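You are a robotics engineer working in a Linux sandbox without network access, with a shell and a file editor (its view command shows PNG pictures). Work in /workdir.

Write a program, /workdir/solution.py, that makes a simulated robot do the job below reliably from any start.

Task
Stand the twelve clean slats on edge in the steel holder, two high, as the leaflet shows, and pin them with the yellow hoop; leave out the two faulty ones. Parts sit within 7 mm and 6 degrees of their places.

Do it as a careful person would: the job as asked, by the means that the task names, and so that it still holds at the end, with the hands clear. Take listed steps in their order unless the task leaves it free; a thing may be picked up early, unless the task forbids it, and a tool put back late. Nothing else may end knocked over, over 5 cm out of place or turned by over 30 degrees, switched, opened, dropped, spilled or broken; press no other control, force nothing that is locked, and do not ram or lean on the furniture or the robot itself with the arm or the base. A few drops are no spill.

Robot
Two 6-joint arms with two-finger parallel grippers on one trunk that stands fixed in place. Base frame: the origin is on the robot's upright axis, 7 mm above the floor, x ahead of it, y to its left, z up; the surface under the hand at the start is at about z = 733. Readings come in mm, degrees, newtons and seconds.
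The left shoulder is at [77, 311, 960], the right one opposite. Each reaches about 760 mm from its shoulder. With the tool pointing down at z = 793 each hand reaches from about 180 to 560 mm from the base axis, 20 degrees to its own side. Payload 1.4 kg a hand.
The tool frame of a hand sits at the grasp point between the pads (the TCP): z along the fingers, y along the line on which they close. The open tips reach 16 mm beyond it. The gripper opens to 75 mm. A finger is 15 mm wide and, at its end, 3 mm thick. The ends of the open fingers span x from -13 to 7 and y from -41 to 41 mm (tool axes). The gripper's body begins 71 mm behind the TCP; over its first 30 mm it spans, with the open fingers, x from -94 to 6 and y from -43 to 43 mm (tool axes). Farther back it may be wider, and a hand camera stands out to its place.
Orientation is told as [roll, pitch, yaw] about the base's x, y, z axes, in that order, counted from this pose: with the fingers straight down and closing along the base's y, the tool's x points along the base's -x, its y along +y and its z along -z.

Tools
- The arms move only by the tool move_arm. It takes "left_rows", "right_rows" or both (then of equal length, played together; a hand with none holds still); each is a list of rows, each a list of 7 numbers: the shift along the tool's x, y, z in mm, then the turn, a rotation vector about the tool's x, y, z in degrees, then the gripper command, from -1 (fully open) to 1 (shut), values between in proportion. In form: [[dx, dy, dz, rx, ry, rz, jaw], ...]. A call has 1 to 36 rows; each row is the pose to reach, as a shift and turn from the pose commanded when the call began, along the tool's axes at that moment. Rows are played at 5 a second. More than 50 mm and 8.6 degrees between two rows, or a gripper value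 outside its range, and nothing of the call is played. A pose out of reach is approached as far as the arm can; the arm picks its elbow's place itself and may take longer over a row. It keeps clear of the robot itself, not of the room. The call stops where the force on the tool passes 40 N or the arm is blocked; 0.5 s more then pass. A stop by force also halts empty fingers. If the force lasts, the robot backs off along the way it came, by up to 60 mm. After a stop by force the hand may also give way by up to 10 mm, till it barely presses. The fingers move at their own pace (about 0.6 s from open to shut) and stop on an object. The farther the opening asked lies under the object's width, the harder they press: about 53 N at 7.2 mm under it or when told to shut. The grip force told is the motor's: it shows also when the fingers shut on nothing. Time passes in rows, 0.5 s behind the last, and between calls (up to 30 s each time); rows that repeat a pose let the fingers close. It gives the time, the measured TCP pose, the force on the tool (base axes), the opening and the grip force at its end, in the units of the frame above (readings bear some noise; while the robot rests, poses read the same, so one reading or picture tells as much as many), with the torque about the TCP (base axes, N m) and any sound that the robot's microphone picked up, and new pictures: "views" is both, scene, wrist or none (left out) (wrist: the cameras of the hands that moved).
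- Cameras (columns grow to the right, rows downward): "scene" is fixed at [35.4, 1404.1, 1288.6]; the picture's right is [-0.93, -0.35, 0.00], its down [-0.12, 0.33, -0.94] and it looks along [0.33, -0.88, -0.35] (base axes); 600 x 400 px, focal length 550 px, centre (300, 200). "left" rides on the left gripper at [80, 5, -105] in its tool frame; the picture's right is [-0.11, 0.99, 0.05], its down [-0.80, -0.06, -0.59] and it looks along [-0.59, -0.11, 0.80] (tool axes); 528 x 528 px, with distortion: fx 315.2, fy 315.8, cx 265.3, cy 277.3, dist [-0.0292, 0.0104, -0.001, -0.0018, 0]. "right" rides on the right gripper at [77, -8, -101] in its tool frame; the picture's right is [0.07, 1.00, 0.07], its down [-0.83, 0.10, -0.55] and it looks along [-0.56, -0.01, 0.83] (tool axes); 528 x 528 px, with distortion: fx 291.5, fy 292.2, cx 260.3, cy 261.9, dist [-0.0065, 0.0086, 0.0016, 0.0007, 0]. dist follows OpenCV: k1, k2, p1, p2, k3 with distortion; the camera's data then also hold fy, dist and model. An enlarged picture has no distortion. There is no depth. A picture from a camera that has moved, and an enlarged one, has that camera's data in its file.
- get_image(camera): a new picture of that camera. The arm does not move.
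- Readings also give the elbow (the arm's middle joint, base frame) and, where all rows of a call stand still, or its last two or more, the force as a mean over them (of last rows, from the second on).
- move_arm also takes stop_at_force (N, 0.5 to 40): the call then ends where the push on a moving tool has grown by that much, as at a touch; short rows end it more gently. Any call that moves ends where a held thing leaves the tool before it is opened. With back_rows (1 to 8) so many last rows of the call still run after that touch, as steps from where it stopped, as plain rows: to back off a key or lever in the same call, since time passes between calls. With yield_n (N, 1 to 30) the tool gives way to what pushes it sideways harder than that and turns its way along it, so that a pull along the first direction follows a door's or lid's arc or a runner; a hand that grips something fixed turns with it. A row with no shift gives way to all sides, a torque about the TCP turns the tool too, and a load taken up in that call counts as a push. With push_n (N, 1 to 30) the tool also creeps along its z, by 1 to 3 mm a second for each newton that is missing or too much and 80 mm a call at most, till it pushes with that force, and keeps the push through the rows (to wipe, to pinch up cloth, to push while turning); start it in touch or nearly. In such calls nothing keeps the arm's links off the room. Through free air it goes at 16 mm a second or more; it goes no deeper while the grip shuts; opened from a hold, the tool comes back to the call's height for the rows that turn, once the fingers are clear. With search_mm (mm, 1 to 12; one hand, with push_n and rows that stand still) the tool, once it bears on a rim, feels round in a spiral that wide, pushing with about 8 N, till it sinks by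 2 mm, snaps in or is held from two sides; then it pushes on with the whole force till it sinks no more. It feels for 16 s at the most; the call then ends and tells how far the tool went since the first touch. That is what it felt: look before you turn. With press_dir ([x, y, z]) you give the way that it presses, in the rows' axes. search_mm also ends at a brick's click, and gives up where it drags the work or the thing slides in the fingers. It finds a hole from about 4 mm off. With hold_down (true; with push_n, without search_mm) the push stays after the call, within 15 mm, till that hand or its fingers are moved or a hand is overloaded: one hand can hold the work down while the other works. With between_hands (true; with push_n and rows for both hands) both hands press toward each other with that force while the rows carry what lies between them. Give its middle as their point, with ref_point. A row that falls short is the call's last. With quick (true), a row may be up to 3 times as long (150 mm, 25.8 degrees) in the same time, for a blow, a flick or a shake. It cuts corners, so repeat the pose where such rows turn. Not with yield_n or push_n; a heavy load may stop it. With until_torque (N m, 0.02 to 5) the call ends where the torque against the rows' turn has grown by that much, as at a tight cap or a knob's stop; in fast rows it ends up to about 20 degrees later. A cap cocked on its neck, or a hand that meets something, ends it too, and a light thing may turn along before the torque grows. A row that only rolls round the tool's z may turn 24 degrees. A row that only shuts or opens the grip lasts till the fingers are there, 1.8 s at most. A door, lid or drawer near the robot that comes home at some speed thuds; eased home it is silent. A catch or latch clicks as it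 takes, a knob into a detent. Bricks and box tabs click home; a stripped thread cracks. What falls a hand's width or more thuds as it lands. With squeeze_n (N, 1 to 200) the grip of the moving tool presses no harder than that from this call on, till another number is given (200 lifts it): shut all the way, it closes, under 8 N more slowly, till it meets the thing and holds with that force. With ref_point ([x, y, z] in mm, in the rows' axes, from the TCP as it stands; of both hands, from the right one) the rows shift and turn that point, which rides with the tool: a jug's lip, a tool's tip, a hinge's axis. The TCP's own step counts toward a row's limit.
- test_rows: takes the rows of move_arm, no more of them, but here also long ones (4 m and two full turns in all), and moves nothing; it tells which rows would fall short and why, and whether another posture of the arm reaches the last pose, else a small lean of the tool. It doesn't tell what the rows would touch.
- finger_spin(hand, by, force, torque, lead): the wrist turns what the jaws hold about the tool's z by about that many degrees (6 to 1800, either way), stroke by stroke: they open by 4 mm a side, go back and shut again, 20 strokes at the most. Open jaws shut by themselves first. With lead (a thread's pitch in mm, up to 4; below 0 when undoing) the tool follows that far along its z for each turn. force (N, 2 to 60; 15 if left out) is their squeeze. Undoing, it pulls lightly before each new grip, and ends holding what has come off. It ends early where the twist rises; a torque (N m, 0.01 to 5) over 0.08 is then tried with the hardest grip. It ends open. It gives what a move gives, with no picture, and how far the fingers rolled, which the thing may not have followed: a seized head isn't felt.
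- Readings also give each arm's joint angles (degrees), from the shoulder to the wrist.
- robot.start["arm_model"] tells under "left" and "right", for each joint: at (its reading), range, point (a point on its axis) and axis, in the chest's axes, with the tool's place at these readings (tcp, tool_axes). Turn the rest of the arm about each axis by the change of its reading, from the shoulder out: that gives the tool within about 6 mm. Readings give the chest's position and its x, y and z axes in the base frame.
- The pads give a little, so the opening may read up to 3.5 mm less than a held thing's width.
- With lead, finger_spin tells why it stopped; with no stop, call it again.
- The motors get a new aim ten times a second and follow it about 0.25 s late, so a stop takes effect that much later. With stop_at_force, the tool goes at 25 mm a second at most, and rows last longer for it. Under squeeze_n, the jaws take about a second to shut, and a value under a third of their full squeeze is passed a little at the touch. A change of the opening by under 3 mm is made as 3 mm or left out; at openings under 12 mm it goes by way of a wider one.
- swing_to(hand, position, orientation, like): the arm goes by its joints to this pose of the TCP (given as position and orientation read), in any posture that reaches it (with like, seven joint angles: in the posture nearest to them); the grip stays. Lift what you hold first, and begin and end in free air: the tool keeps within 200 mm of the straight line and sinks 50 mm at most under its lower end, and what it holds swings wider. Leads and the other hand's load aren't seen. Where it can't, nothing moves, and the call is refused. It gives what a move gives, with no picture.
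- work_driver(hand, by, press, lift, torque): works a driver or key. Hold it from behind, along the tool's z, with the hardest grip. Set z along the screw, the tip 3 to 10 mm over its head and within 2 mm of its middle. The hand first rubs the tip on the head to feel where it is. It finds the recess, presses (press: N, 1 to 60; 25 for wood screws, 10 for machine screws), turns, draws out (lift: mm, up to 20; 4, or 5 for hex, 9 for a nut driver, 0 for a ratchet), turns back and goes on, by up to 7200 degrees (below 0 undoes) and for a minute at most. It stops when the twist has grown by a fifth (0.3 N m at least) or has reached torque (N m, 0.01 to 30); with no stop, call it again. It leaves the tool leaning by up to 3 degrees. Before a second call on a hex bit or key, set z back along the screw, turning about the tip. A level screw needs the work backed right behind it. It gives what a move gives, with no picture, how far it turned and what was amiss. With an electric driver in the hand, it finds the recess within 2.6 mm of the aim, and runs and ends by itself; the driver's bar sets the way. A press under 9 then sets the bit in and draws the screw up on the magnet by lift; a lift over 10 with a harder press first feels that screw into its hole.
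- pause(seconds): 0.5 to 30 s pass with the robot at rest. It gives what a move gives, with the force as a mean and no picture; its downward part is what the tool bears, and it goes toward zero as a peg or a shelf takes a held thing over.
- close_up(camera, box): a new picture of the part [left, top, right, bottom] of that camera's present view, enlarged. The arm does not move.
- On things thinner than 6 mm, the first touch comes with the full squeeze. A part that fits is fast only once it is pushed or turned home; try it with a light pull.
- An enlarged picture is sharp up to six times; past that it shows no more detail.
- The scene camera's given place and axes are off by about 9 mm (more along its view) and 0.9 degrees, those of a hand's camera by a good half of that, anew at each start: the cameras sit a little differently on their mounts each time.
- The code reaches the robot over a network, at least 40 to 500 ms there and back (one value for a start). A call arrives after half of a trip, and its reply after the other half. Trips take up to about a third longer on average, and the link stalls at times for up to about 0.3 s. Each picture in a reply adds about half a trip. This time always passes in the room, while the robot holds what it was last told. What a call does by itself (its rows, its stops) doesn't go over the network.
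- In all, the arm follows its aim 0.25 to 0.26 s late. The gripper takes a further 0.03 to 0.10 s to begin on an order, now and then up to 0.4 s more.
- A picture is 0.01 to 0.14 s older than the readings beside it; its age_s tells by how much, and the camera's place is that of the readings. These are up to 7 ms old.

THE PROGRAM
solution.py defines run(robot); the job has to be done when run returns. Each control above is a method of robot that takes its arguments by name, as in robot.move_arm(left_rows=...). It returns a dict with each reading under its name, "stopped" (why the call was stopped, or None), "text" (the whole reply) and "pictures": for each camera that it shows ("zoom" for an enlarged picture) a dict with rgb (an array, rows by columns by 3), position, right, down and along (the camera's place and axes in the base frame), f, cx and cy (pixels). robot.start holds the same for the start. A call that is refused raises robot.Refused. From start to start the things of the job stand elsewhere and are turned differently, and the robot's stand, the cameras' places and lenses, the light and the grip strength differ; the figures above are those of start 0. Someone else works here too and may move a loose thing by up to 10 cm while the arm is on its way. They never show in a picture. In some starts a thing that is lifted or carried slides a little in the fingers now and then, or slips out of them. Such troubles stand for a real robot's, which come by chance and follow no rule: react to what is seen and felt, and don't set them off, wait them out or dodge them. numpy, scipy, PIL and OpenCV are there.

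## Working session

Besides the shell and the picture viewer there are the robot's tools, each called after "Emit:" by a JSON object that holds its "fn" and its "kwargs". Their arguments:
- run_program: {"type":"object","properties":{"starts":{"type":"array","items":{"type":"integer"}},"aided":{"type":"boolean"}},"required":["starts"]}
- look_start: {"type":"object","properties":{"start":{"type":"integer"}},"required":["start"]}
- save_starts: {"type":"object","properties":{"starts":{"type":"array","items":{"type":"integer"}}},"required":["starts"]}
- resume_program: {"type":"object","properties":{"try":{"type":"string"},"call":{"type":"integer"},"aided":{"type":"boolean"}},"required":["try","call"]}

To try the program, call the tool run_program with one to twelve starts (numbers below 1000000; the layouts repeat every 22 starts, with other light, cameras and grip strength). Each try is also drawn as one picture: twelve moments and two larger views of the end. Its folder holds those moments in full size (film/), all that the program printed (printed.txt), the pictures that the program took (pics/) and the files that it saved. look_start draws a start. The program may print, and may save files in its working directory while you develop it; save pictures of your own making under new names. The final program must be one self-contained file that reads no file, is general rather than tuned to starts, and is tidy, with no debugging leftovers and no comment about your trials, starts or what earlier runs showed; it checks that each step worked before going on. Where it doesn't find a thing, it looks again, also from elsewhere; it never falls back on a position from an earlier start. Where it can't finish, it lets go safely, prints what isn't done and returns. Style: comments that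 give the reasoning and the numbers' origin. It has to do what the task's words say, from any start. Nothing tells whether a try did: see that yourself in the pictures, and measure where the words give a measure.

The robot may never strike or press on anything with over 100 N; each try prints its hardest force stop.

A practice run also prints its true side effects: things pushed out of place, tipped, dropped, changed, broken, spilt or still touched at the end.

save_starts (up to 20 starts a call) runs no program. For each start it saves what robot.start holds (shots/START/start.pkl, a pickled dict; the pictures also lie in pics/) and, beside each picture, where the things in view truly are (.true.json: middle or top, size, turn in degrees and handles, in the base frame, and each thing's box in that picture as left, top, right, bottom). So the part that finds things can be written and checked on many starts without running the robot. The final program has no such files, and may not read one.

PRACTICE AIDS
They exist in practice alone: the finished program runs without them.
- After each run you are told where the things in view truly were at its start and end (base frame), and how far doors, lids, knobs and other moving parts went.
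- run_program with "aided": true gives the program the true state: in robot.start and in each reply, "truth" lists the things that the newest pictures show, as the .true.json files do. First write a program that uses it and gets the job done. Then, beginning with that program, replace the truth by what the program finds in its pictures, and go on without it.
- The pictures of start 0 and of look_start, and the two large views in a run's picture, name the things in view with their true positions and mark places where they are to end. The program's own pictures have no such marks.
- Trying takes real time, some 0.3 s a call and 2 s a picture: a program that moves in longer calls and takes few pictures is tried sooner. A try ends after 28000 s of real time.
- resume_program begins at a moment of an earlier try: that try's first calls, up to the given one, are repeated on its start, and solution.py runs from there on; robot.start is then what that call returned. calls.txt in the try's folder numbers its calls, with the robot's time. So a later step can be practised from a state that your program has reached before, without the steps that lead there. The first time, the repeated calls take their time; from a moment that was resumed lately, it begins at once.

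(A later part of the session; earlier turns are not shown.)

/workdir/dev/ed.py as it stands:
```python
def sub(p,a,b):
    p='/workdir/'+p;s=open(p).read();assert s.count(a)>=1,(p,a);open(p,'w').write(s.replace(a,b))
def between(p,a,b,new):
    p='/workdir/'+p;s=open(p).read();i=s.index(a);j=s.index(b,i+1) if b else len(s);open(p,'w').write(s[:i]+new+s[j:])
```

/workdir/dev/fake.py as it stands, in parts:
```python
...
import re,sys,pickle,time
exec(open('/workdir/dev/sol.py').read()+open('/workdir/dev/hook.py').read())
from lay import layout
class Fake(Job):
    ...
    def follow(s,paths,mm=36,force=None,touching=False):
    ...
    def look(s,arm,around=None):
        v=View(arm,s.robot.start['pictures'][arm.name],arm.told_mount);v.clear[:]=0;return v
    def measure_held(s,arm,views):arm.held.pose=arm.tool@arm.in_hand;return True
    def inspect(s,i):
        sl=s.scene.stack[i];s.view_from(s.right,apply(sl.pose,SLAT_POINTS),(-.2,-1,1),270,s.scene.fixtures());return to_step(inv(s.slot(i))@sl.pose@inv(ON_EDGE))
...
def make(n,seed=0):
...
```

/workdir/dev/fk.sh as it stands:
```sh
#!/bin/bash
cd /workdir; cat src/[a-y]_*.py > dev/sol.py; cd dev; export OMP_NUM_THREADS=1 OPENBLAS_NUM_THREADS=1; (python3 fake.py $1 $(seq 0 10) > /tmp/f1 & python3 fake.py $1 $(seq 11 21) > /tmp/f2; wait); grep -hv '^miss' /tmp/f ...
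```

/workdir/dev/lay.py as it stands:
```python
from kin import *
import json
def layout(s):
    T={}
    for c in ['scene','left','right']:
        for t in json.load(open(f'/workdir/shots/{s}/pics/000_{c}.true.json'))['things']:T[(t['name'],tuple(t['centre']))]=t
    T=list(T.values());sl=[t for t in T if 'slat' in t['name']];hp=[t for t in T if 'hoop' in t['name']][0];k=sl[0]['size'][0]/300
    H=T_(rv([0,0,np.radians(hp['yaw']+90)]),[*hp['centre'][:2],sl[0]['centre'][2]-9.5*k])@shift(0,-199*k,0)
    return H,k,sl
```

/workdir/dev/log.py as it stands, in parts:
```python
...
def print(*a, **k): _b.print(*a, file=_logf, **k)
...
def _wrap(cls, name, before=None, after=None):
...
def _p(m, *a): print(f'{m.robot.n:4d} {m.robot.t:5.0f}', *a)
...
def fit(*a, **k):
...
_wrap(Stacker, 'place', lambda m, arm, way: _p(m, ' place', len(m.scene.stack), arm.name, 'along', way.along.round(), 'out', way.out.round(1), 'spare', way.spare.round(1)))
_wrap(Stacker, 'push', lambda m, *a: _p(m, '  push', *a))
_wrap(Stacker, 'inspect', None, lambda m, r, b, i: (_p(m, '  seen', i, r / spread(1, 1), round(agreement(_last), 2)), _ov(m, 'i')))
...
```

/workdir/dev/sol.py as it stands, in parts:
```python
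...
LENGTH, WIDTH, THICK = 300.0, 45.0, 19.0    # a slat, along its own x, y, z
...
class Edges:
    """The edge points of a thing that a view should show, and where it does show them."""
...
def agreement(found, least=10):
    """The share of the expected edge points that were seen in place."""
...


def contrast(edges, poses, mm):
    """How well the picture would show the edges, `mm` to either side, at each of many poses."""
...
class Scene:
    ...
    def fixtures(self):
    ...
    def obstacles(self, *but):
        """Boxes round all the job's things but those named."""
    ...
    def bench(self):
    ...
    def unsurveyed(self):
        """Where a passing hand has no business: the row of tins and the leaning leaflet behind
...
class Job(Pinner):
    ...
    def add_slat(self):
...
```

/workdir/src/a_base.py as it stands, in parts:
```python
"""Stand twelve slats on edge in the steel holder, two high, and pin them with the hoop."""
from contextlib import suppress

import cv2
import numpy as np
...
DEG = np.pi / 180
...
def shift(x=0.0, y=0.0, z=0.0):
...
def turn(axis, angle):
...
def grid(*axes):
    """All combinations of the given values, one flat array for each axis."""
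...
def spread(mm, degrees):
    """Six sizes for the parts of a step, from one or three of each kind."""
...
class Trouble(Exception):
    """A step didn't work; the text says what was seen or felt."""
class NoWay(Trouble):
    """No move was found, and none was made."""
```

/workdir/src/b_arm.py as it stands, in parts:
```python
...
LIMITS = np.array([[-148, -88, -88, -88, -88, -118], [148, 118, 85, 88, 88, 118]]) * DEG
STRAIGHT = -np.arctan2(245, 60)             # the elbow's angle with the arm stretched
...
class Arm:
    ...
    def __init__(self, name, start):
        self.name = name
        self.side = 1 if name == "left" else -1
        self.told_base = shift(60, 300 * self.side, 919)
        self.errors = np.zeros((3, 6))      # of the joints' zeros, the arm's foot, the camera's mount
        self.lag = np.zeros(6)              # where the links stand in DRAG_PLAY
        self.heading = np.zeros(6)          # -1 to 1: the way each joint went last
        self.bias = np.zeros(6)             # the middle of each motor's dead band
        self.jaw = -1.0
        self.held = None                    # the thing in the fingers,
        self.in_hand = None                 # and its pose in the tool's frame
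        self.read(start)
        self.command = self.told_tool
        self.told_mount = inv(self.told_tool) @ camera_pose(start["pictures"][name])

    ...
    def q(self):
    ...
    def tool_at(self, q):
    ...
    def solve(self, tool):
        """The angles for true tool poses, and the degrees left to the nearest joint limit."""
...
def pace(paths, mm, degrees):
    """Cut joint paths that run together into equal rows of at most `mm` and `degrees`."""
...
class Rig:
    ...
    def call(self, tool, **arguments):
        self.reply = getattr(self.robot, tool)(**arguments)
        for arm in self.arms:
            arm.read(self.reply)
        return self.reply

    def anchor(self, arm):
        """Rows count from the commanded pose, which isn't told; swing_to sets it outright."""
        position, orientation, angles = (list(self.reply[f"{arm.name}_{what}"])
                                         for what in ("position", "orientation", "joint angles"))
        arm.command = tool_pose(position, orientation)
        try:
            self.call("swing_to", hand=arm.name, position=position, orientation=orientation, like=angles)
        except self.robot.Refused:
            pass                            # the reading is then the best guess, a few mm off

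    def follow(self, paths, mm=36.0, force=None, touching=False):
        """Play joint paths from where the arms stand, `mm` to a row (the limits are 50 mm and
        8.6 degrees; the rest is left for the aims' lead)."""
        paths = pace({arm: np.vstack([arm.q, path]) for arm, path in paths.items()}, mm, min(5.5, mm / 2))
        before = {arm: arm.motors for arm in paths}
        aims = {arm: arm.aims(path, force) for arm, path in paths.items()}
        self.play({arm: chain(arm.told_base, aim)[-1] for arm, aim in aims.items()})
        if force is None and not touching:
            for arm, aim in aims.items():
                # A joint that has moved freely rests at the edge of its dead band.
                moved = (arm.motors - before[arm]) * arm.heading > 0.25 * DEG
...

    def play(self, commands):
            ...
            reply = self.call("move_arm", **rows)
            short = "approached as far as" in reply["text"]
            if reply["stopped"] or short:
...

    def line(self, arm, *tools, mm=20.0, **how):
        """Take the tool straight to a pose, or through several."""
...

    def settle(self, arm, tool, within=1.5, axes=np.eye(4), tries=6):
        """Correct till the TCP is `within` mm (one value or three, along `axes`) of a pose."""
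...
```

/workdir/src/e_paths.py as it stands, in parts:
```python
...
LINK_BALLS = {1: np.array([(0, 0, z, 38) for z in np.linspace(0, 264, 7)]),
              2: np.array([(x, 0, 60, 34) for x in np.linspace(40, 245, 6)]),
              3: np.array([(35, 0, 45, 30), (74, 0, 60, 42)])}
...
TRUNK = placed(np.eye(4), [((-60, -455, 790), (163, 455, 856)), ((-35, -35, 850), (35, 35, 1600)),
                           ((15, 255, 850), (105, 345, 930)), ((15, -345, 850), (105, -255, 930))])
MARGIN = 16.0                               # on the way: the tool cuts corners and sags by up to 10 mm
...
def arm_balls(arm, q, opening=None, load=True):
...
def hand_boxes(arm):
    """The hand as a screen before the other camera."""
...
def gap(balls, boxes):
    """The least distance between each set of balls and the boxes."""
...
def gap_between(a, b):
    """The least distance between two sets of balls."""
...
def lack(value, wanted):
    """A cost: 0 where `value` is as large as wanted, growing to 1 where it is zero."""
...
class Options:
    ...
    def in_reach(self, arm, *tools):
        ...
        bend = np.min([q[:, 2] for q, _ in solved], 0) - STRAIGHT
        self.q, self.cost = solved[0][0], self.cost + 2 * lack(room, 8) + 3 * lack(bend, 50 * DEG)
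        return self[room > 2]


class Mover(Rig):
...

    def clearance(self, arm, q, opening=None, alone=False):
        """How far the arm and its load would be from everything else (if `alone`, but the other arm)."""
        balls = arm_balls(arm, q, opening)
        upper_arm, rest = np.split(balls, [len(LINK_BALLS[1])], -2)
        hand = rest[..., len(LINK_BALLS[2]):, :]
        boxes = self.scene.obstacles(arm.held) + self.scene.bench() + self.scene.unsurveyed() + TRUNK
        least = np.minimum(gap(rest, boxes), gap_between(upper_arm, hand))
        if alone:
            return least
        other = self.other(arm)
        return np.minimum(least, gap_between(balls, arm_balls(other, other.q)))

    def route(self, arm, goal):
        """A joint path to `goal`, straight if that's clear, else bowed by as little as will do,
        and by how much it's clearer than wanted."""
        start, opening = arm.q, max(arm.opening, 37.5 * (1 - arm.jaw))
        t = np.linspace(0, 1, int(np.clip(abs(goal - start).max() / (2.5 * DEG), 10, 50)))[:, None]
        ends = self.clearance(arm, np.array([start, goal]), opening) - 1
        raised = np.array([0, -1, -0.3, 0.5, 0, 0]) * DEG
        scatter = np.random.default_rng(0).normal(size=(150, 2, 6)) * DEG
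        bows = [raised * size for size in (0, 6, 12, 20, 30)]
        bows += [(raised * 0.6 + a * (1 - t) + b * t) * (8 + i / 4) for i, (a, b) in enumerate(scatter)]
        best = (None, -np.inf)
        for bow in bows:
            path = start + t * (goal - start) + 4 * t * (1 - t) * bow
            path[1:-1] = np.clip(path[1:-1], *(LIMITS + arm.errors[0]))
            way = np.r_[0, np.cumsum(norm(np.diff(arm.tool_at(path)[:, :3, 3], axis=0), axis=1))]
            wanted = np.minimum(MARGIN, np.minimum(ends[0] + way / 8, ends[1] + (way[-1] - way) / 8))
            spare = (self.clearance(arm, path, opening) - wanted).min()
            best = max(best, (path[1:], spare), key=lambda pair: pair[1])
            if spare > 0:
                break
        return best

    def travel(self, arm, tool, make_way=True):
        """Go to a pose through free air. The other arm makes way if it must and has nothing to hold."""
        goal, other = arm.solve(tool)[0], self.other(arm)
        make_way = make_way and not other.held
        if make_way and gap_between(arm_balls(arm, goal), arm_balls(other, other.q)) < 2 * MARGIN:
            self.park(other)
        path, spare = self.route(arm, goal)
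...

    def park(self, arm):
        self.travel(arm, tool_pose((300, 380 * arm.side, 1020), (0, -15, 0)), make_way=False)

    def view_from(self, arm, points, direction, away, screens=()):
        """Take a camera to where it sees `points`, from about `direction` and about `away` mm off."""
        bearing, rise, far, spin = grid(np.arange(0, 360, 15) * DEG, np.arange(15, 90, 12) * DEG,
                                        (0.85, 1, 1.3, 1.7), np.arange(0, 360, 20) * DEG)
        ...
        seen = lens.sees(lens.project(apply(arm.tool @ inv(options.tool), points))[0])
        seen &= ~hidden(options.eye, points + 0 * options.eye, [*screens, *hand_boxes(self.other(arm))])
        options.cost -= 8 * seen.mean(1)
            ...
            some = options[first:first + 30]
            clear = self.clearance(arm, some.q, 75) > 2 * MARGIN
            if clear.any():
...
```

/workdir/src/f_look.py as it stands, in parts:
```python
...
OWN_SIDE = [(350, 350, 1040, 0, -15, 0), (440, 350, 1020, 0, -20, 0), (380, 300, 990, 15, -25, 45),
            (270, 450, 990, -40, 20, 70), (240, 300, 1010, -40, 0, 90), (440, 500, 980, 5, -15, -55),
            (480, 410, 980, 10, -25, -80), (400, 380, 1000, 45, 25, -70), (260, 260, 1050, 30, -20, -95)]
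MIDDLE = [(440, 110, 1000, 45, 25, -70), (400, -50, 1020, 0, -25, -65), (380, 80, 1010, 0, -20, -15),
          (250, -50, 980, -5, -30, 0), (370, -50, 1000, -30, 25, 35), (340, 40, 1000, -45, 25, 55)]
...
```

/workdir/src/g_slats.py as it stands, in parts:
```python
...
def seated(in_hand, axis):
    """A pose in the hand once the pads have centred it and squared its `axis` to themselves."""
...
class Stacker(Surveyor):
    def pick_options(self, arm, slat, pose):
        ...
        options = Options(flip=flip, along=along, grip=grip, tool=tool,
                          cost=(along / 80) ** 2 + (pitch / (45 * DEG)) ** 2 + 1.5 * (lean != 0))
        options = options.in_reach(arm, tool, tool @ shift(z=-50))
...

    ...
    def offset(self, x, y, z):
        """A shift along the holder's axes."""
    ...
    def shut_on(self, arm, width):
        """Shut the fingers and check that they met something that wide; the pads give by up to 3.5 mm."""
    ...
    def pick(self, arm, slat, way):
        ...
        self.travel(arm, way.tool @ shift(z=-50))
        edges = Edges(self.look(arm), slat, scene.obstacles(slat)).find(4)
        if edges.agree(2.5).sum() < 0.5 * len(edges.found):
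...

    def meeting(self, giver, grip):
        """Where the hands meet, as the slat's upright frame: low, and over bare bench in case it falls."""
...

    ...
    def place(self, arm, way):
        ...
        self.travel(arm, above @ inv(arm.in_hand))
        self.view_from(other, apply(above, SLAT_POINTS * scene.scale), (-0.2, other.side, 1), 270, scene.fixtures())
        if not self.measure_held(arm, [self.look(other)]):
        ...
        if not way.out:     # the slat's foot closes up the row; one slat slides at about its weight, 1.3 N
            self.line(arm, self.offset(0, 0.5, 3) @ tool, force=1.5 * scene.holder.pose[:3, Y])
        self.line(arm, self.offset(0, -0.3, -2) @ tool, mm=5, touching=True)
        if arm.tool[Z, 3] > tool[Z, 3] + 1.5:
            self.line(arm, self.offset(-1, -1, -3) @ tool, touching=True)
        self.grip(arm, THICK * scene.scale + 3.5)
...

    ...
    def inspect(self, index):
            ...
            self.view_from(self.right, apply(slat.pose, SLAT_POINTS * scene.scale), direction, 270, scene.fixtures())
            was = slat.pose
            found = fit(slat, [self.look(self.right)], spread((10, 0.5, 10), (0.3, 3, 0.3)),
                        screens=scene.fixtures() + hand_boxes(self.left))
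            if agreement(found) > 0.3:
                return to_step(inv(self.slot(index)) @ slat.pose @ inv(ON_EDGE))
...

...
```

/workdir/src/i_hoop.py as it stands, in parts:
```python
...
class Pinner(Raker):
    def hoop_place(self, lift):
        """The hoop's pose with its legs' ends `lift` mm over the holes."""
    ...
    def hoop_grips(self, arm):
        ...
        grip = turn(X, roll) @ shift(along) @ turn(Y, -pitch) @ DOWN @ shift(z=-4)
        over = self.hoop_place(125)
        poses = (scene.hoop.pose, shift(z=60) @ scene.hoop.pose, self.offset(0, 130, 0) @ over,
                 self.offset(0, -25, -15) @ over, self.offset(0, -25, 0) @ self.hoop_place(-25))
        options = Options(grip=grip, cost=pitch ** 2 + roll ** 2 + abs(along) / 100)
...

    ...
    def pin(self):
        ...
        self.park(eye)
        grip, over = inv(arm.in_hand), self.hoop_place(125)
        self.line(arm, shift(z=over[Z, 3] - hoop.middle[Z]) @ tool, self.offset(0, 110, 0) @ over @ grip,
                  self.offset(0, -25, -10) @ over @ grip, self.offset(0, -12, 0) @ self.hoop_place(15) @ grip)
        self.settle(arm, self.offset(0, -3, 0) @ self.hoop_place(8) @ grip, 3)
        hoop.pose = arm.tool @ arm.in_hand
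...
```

```bash
cd /workdir && cat > /tmp/e.py <<'EOF'
import sys;sys.path.insert(0,'/workdir/dev')
from ed import *
sub('src/a_base.py','''    """No move was found, and none was made."""
''','''    """No move was found, and none was made."""


class Crowded(Trouble):
    """The robot cut a move short to keep its arms apart."""
''')
between('src/b_arm.py','''            short = "approached''','''    def line(''','''            if reply["stopped"] or "approached as far as" in reply["text"]:
                for arm in commands:
                    self.anchor(arm)
                if "meet the other arm" in reply["text"] and not reply["stopped"]:
                    raise Crowded("the arms came too near each other")
                raise Trouble(f"a move ended early: {reply['stopped'] or 'out of reach'}")

''')
sub('src/b_arm.py','''        try:
            self.call("swing_to", hand=arm.name, position=position, orientation=orientation, like=angles)
        except self.robot.Refused:
            pass                            # the reading is then the best guess, a few mm off
''','''        arm.anchored = False                # if refused, the reading is the best guess, a few mm off
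        with suppress(self.robot.Refused):
            self.call("swing_to", hand=arm.name, position=position, orientation=orientation, like=angles)
            arm.anchored = True
''')
sub('src/b_arm.py','''        self.command = self.told_tool
''','''        self.command, self.anchored = self.told_tool, False
''')
sub('src/b_arm.py','''        paths = pace({arm''','''        for arm in paths:
            if not arm.anchored:
                self.anchor(arm)
        paths = pace({arm''')
sub('src/f_look.py','''        for arm in self.arms:
            self.anchor(arm)
''','')
sub('src/f_look.py','(440, 500, 980, 5, -15, -55)','(420, 485, 980, 5, -15, -55)')
sub('src/f_look.py','(480, 410, 980, 10, -25, -80)','(465, 410, 980, 10, -25, -80)')
sub('src/f_look.py','(440, 110, 1000, 45, 25, -70), (400, -50, 1020, 0, -25, -65)','(425, 120, 1000, 45, 25, -70), (360, 0, 1010, 0, -28, -65)')
between('src/e_paths.py','''    def clearance(''','''    def park(''','''    def clearance(self, arm, q, opening=None, alone=False):
        """How far the arm and its load would be from everything else (if `alone`, but the other arm)."""
        upper_arm, rest = np.split(arm_balls(arm, q, opening), [len(LINK_BALLS[1])], -2)
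        hand = rest[..., len(LINK_BALLS[2]):, :]
        boxes = self.scene.obstacles(arm.held) + self.scene.bench() + self.scene.unsurveyed() + TRUNK
        least = np.minimum(gap(rest, boxes), gap_between(upper_arm, hand))
        return least if alone else np.minimum(least, self.apart(arm, q, self.other(arm).q, opening))

    def apart(self, arm, q, other_q, opening=None):
        """The room between the arms. The robot itself keeps them up to 30 mm off each other's links."""
        both = arm_balls(arm, q, opening), arm_balls(self.other(arm), other_q)
        for balls in both:
            balls[..., :len(LINK_BALLS[1]) + len(LINK_BALLS[2]), 3] += 18
            balls[..., :sum(map(len, LINK_BALLS.values())), 3] += 12
        return gap_between(*both)

    def route(self, arm, goal, margin):
        """A joint path to `goal` that keeps `margin` mm clear, as far as its ends allow: straight if
        that will do, else by way of two poses over its ends, else by way of any two. Or None."""
        ends, opening = np.array([arm.q, goal]), max(arm.opening, 37.5 * (1 - arm.jaw))
        at_ends = self.clearance(arm, ends, opening) - 2
        rises = sorted(zip(*grid(*[(0, 40, 90, 150, 220)] * 2)), key=sum)
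        detours = [arm.solve(shift(z=rise) @ arm.tool_at(ends))[0] for rise in rises]
        scatter = np.random.default_rng(0).normal(size=(150, 2, 6)) * [1, 1, 1, 2, 2, 3] * DEG
        detours += [detours[i % len(rises)] + change * (4 + i / 10) for i, change in enumerate(scatter)]
        for detour in detours:
            stations = np.vstack([ends[0], np.clip(detour, *(LIMITS + arm.errors[0])), goal])
            stations[1:3, 2] = np.maximum(stations[1:3, 2], np.minimum(ends[:, 2], STRAIGHT + 35 * DEG))
            path = pace({arm: stations}, 12, 3)[arm]
            steps = np.arange(len(path))
            wanted = np.minimum(at_ends[0] + (steps + 1) * margin / 24, at_ends[1] + steps[::-1] * margin / 24)
            if all((self.clearance(arm, path[some], opening) > np.minimum(wanted[some], margin)).all()
                   for some in (steps[::6], steps)):
                return path
        return None

    def travel(self, arm, tool, make_way=True):
        """Go to a pose through free air. The other arm makes way if it must and has nothing to hold."""
        goal, other = arm.solve(tool)[0], self.other(arm)
        if make_way and not other.held:
            if self.apart(arm, goal, other.q) > 2 * MARGIN:
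                with suppress(NoWay, Crowded):
                    return self.travel(arm, tool, False)
            self.park(other)
        for margin in (1.5 * MARGIN, 0.7 * MARGIN):
            path = self.route(arm, goal, margin)
            if path is not None:
                return self.follow({arm: path})
        raise NoWay(f"the {arm.name} arm finds no clear way")

''')
sub('src/e_paths.py','3 * lack(bend, 50 * DEG)','5 * lack(bend, 60 * DEG)')
sub('src/e_paths.py','''    def view_from(self, arm, points, direction, away, screens=()):
        """Take a camera to where it sees `points`, from about `direction` and about `away` mm off."""
''','''    def view_from(self, arm, points, direction, away, screens=(), other_tool=None):
        """Take a camera to where it sees `points`, from about `direction` and about `away` mm off,
        leaving room for the other hand to go on to `other_tool`."""
        other = self.other(arm)
        other_q = other.q if other_tool is None else other.solve(other_tool)[0]
''')
sub('src/e_paths.py','*hand_boxes(self.other(arm))','*hand_boxes(other)')
sub('src/e_paths.py','clear = self.clearance(arm, some.q, 75) > 2 * MARGIN','clear = np.minimum(self.clearance(arm, some.q, 75), self.apart(arm, some.q, other_q, 75)) > 2 * MARGIN')
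sub('src/f_look.py','''    def measure_held(''','''    def sight(self, arm, slat):
        """Check from just above that a slat is still there. Gives the shift from where it was to where
        it shows now: the readings of a nearly straight arm are up to 25 mm further off."""
        view, screens = self.look(arm), self.scene.obstacles(slat)
        x, y, z = grid(np.arange(-108, 109, 6), np.arange(-27, 28, 3), (-5, 0, 5))
        poses = slat.pose @ shift(x, y, z)
        score = contrast(Edges(view, slat, screens), poses, 2.5) - (abs(x) + abs(y) + abs(z)) / 20
        seen = copy(slat)
        seen.pose = poses[np.argmax(score)]
        found = fit(seen, [view], spread((3, 5, 3), (0.2, 0.2, 1)), (5, 3, 2), screens)
        if agreement(found) < 0.55 or norm(seen.middle - slat.middle) > 32:
            raise Trouble("the slat isn't where it was")
        return shift(*seen.middle - slat.middle)

    def measure_held(''')
sub('src/a_base.py','''from contextlib import suppress
''','''from contextlib import suppress
from copy import copy
''')
between('src/g_slats.py','''        edges = Edges(self.look(arm), slat''','''    def meeting''','''        error = self.sight(arm, slat)
        tool = error @ way.tool
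        self.settle(arm, tool @ shift(z=-24), (5, np.clip(way.spare / 5, 1, 3), 5), tool, 4)
        self.line(arm, tool, mm=12)
        if arm.tool[Z, 3] > tool[Z, 3] + 2.5:
            self.line(arm, tool, touching=True)
        if arm.tool[Z, 3] > tool[Z, 3] + 7:
            raise Trouble("a finger came down on something")
        self.shut_on(arm, WIDTH)
        scene.loose.remove(slat)
        slat.lying = False
        arm.held, arm.in_hand = slat, seated(inv(arm.tool) @ error @ slat.pose @ turn(Z, way.flip), Y)
        self.line(arm, shift(z=12) @ tool @ shift(z=-25))

''')
sub('src/g_slats.py','''(-0.2, other.side, 1), 270, scene.fixtures())''','''(-0.2, other.side, 1), 270, scene.fixtures(),
                       stand @ inv(arm.in_hand))''')
sub('src/g_slats.py','''            self.line(arm, self.offset(0, 0.5, 3) @ tool, force=1.5 * scene.holder.pose[:3, Y])
        self.line(arm, self.offset(0, -0.3, -2) @ tool, mm=5, touching=True)''','''            self.line(arm, self.offset(1.5, 0.5, 3) @ tool, force=scene.holder.pose[:3, :3] @ [1, 1.5, 0])
        self.line(arm, self.offset(2, -0.3, -2) @ tool, mm=5, touching=True)''')
sub('src/g_slats.py','self.offset(-1, -1, -3) @ tool','self.offset(1, -1, -3) @ tool')
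between('src/g_slats.py','''            was = slat.pose
            found = fit(slat''','''            if agreement(found) > 0.3''','''            was, view = slat.pose, self.look(self.right)
            # The holes in the same picture make the measure free of the camera's own error.
            fit(scene.holder, [view], spread((1, 1, 0.1), (0.01, 0.01, 0.5)), (3, 2),
                scene.obstacles(scene.holder) + hand_boxes(self.left))
            found = fit(slat, [view], spread((10, 0.5, 10), (0.3, 3, 0.3)), screens=scene.fixtures() + hand_boxes(self.left))
''')
sub('src/i_hoop.py','''        over = self.hoop_place(125)
        poses''','''        over = self.offset(-38, 0, 0) @ self.hoop_place(105 * scene.scale + 35)
        poses''')
between('src/i_hoop.py','''        grip, over = inv''','''        self.settle(arm, self.offset(0, -3''','''        grip, over = inv(arm.in_hand), self.offset(-38, 0, 0) @ self.hoop_place(105 * k + 35)
        self.settle(arm, self.offset(0, 190 * k, 0) @ over @ grip, 8)
        self.line(arm, self.offset(0, -25, 0) @ over @ grip, self.offset(0, -25, 0) @ self.hoop_place(100) @ grip,
                  self.offset(0, -12, 0) @ self.hoop_place(15) @ grip)
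''')
sub('src/i_hoop.py','self.offset(0, 130, 0) @ over','self.offset(0, 190, 0) @ over')
sub('src/i_hoop.py','self.offset(0, -25, -15) @ over','self.offset(0, -25, 0) @ over')
sub('dev/fake.py','''    def inspect(s,i):''','''    def sight(s,arm,slat):return np.eye(4)
    def inspect(s,i):''')
sub('dev/log.py','''_wrap(Stacker, 'push',''','''_wrap(Surveyor, 'sight', None, lambda m, r, b, arm, slat: _p(m, '  sight', slat.pose[:3, :3].T @ r[:3, 3], round(agreement(_last), 2), 'bend', round((arm.q[2] - STRAIGHT) / DEG)))
_wrap(Stacker, 'push',''')
EOF
python3 /tmp/e.py; dev/fk.sh 2 | cut -c1-220
```

```text
0 ok 23s mv241 clr4 ....[l48s10 !76/4/4 -10] ......[l0s122 lay85] Rl8 .[l0s145 lay85]
1 ok 21s mv249 clr0 ........[r-10s115 lay122] Rr7 ..[l70s214 -10] Rl12 !121/0/0 .[r-10s189 lay122]
2 TROUBLE 5 the left arm finds no clear way @add_slat>hand_over>travel 14s mv91 clr12 .....[l124s13
3 ok 29s mv272 clr8 ........[r-10s186 lay100] Rr12 Rr9 ...[l0s138 lay100] Rl8 .[l0s140 lay100] [r-10s199 lay100]
4 ok 25s mv265 clr0 ........[r-10s139 lay100] Rr9 ...[l0s160 lay117] Rl10 !193/0/0 .[l0s147 lay117] [r-10s198 lay100]
5 ok 26s mv266 clr5 ..[r-127s14 -11] .....[r0s112 lay141] Rr8 ...[l0s115 lay171] Rl7 .[l0s171 lay171] [r0s188 lay141]
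6 ok 22s mv256 clr-7 ........Rr10 !74/-7/-7 Rr4 [r71s55 -10] ..[l0s135 lay128] Rl7 .[l0s160 lay128]
7 ok 24s mv229 clr3 ....[l28s16 !83/3/3 -19] [l28s20 !119/3/3 -19] .[r-74s132 -19] Rr7 ...Rl6 !3/3/117 .
8 ok 26s mv249 clr0 .......[r-83s135 -21] [r0s134 lay100] Rr10 !118/0/0 ..[l-83s219 -10] Rl8 .[r0s173 lay100]
9 ok 20s mv233 clr3 ....[l-56s12 !73/3/3 -9] ...Rr7 ...Rl5 .
10 ok 24s mv227 clr-9 ........Rr5 [r20s48 !40/-9/-9 -30] ..[l-79s13 0]
11 ok 29s mv234 clr-17 ......[r-139s16 0] .Rr10 !54/-17/-17 ...Rl4 !-2/-3/95 .
12 ok 24s mv244 clr0 ........[r-10s128 lay89] Rr9 !118/0/0 ....[r-10s203 lay89]
13 ok 28s mv248 clr0 ........Rr6 ...[l0s140 lay126] Rl10 !201/0/0 .[l0s191 lay126]
14 ok 30s mv245 clr-1 ...........[l-10s139 lay72] Rl8 .!-1/-1/86 [l-10s176 lay72]
15 TROUBLE 11 the left arm finds no clear way @add_slat>hand_over>travel 29s mv225 clr0 ........[r-11s154 lay160] Rr8 !203/0/0 Rr5 ...Rl9 Rl7 [l86s15
16 TROUBLE 11 the left arm finds no clear way @add_slat>hand_over>travel 28s mv220 clr-7 ........[r-10s192 lay102] Rr12 !210/-7/-7 Rr5 [r60s72 -20] ..Rl7 [l70s20
17 ok 22s mv226 clr4 ...........Rl8 [l-20s14 !4/4/49 30]
18 ok 25s mv264 clr-5 ........[r0s111 lay134] Rr7 [r-60s40 -10] ..[l0s143 lay152] Rl10 !46/-5/-5 .[l0s28 lay152] [r0s162 lay134]
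19 ok 25s mv248 clr-1 ........Rr11 !54/-1/-1 ...[l0s112 lay72] Rl6 .[l0s89 lay72]
20 ok 20s mv233 clr-5 ....[l76s19 -10] ...Rr10 !44/-5/-5 ...Rl10 !48/0/0 .
21 ok 26s mv265 clr5 ........[r0s99 lay89] Rr6 ...[l0s111 lay126] Rl6 .[l0s130 lay126] [r0s87 lay89]
```

```bash
cd /workdir/dev; export OMP_NUM_THREADS=1 OPENBLAS_NUM_THREADS=1; cat > /tmp/t.py <<'EOF'
import sys;sys.path.insert(0,'/workdir/dev')
from fake import *
class F2(Fake):
    def route(s,arm,goal,margin):
        r=Fake.route(s,arm,goal,margin);s.lastr=(arm,goal);return r
for n in map(int,sys.argv[1:]):
    j=make(n,2);j.__class__=F2
    try:
        for a in j.arms:j.park(a)
        while len(j.scene.stack)<12:j.add_slat()
    except NoWay as e:
        arm,g=j.lastr;print(n,arm.name,bool(arm.held),arm.q/DEG,g/DEG,j.clearance(arm,np.array([arm.q,g])),arm.tool[:3,3],arm.tool_at(g)[:3,3])
        b=arm_balls(arm,np.array([arm.solve(shift(z=z)@arm.tool)[0] for z in(0,20,40,90,150)]))[:,7:];sc=j.scene
        print([gap(b,x) for x in(sc.obstacles(),sc.bench(),sc.unsurveyed(),TRUNK)])
EOF
python3 /tmp/t.py 2 15 & python3 /tmp/t.py 16; wait
```

```text
16 left True [ -6.9  59.8 -27.7  51.4  18.9 109.4] [-44.5  62.6 -25.1  15.3 -33.5 -72.8] [20.6 22.2] [594.2 329.1 798.7] [ 390.8 -203.7  820.6]
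[array([20.6, 38.3, 38.3, 41.6, 72.9]), array([ 34.,  54.,  74., 124., 184.]), array([63.7, 63.7, 63.7, 63.8, 88. ]), array([294.8, 296.4, 297.8, 300.3, 296.2])]
2 left True [ -5.9  51.6 -16.2  45.2   3.4 -19.6] [-32.7  64.5 -30.7  19.3 -29.5 -46.9] [10.1 28.3] [516.9 248.  786.4] [ 499.4 -113.1  807.1]
[array([10.1, 18.6, 21.2, 21.2, 24.1]), array([ 35.1,  55.1,  75.1, 125.1, 185.1]), array([115.6, 124.7, 133.7, 156.4, 183.7]), array([ 76.6,  75.5,  75.5,  76.2, 100.6])]
15 left True [ -9.7  68.3 -43.2  57.4  18.6 112.2] [-38.8  65.2 -27.8   1.6 -41.7 -72.8] [19.3 22.1] [624.8 296.3 793. ] [ 449.6 -196.1  852.5]
[array([19.3, 24.4, 24.4, 22.8, 45.6]), array([ 33.9,  53.9,  73.9, 123.9, 178.5]), array([39.4, 39.4, 39.4, 39.8, 76.4]), array([288.8, 289.8, 290.3, 287.3, 279.6])]
```

```bash
cd /workdir && cat > /tmp/e.py <<'EOF'
import sys;sys.path.insert(0,'/workdir/dev')
from ed import *
between('src/e_paths.py','''        rises = sorted''','''        for detour in detours''','''        rises = sorted(zip(*grid(*[(0, 40, 90, 150, 220)] * 2)), key=sum)
        lean_back = np.array([0, -1, 0.2, 0.5, 0, 0]) / 400         # raises the hand by about a mm
        detours = [detour for rise in rises for detour in (arm.solve(shift(z=rise) @ arm.tool_at(ends))[0],
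                                                           ends + np.outer(rise, lean_back))]
        scatter = np.random.default_rng(0).normal(size=(4, len(detours), 2, 6)) * [1, 1, 1, 2, 2, 3] * DEG
        detours += [detour for size, changes in zip((3, 6, 11, 18), scatter) for detour in detours + size * changes]
''')
sub('src/g_slats.py','cost=(along / 80) ** 2 + (pitch / (45 * DEG)) ** 2 + 1.5 * (lean != 0)','cost=(along / 65) ** 2 + (pitch / (45 * DEG)) ** 2 + (lean != 0)')
EOF
python3 /tmp/e.py; dev/fk.sh 2 | cut -c1-120; ./build.sh dev/hook.py dev/log.py
```

```text
0 ok 26s mv242 clr3 ....[l29s10 !76/3/3 -19] ......[l0s122 lay85] Rl8 .[l0s145 lay85]
1 ok 23s mv249 clr0 ........[r0s106 lay122] Rr7 ...Rl12 !121/0/0 .[r0s199 lay122]
2 ok 26s mv227 clr-3 .....[l31s9 -21] .[r-104s122 !3/3/26 -10] !-3/-3/93 Rr10 !130/0/0 ....
3 ok 29s mv272 clr8 ........[r-10s186 lay100] Rr12 Rr9 ...[l0s138 lay100] Rl8 .[l0s140 lay100] [r-10s199 lay100]
4 ok 22s mv265 clr0 ........[r-10s139 lay100] Rr9 ...[l0s160 lay117] Rl10 !193/0/0 .[l0s147 lay117] [r-10s198 lay100]
5 ok 27s mv265 clr8 ......[r-117s12 -11] .[r0s112 lay141] Rr8 ...[l0s115 lay171] Rl7 .[l0s171 lay171] [r0s188 lay141]
6 ok 22s mv255 clr-7 ........Rr10 !74/-7/-7 Rr4 ...[l0s135 lay128] Rl7 .[l0s160 lay128]
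7 ok 22s mv231 clr3 .......[r-74s132 -19] Rr7 ...Rl6 !3/3/117 .
8 ok 26s mv249 clr0 .......[r-73s132 -21] [r0s134 lay100] Rr10 !118/0/0 ..[l-63s195 -10] Rl8 .[r0s173 lay100]
9 ok 23s mv233 clr3 ....[l-47s12 !64/3/3 0] ...Rr7 ...Rl5 .
10 ok 21s mv227 clr-9 ........Rr5 [r20s48 !40/-9/-9 -30] ...
11 ok 28s mv234 clr-17 ......[r21s5 -21] .Rr10 !54/-17/-17 ...Rl4 !-2/-3/95 .
12 ok 24s mv244 clr0 ........[r-10s128 lay89] Rr9 !118/0/0 ....[r-10s203 lay89]
13 ok 25s mv248 clr0 ........Rr6 ...[l0s140 lay126] Rl10 !201/0/0 .[l0s191 lay126]
14 ok 25s mv243 clr-1 ...........[l-10s139 lay72] Rl8 .!-1/-1/86 [l-10s176 lay72]
15 ok 29s mv261 clr0 ........[r-11s154 lay160] Rr8 !203/0/0 Rr5 ...Rl9 Rl7 [l65s14 -11] [r-11s203 lay160]
16 ok 27s mv256 clr-7 ........[r-10s192 lay102] Rr12 !210/-7/-7 Rr5 ...Rl7 [l60s12 0] [r-10s234 lay102]
17 ok 24s mv226 clr6 ...........Rl8 .
18 TROUBLE 11 the left camera finds no place to look from @add_slat>place>place>view_from 108s mv226 clr-5 ........[r0s1
19 ok 25s mv248 clr-1 ........Rr11 !62/-1/-1 ...[l0s112 lay72] Rl6 .[l0s89 lay72]
20 ok 20s mv233 clr-5 ....[l-38s14 !107/5/5 10] ...Rr10 !44/-5/-5 ...Rl10 !48/0/0 .
21 ok 28s mv265 clr5 ........[r0s99 lay89] Rr6 ...[l0s111 lay126] Rl6 .[l0s130 lay126] [r0s87 lay89]
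```

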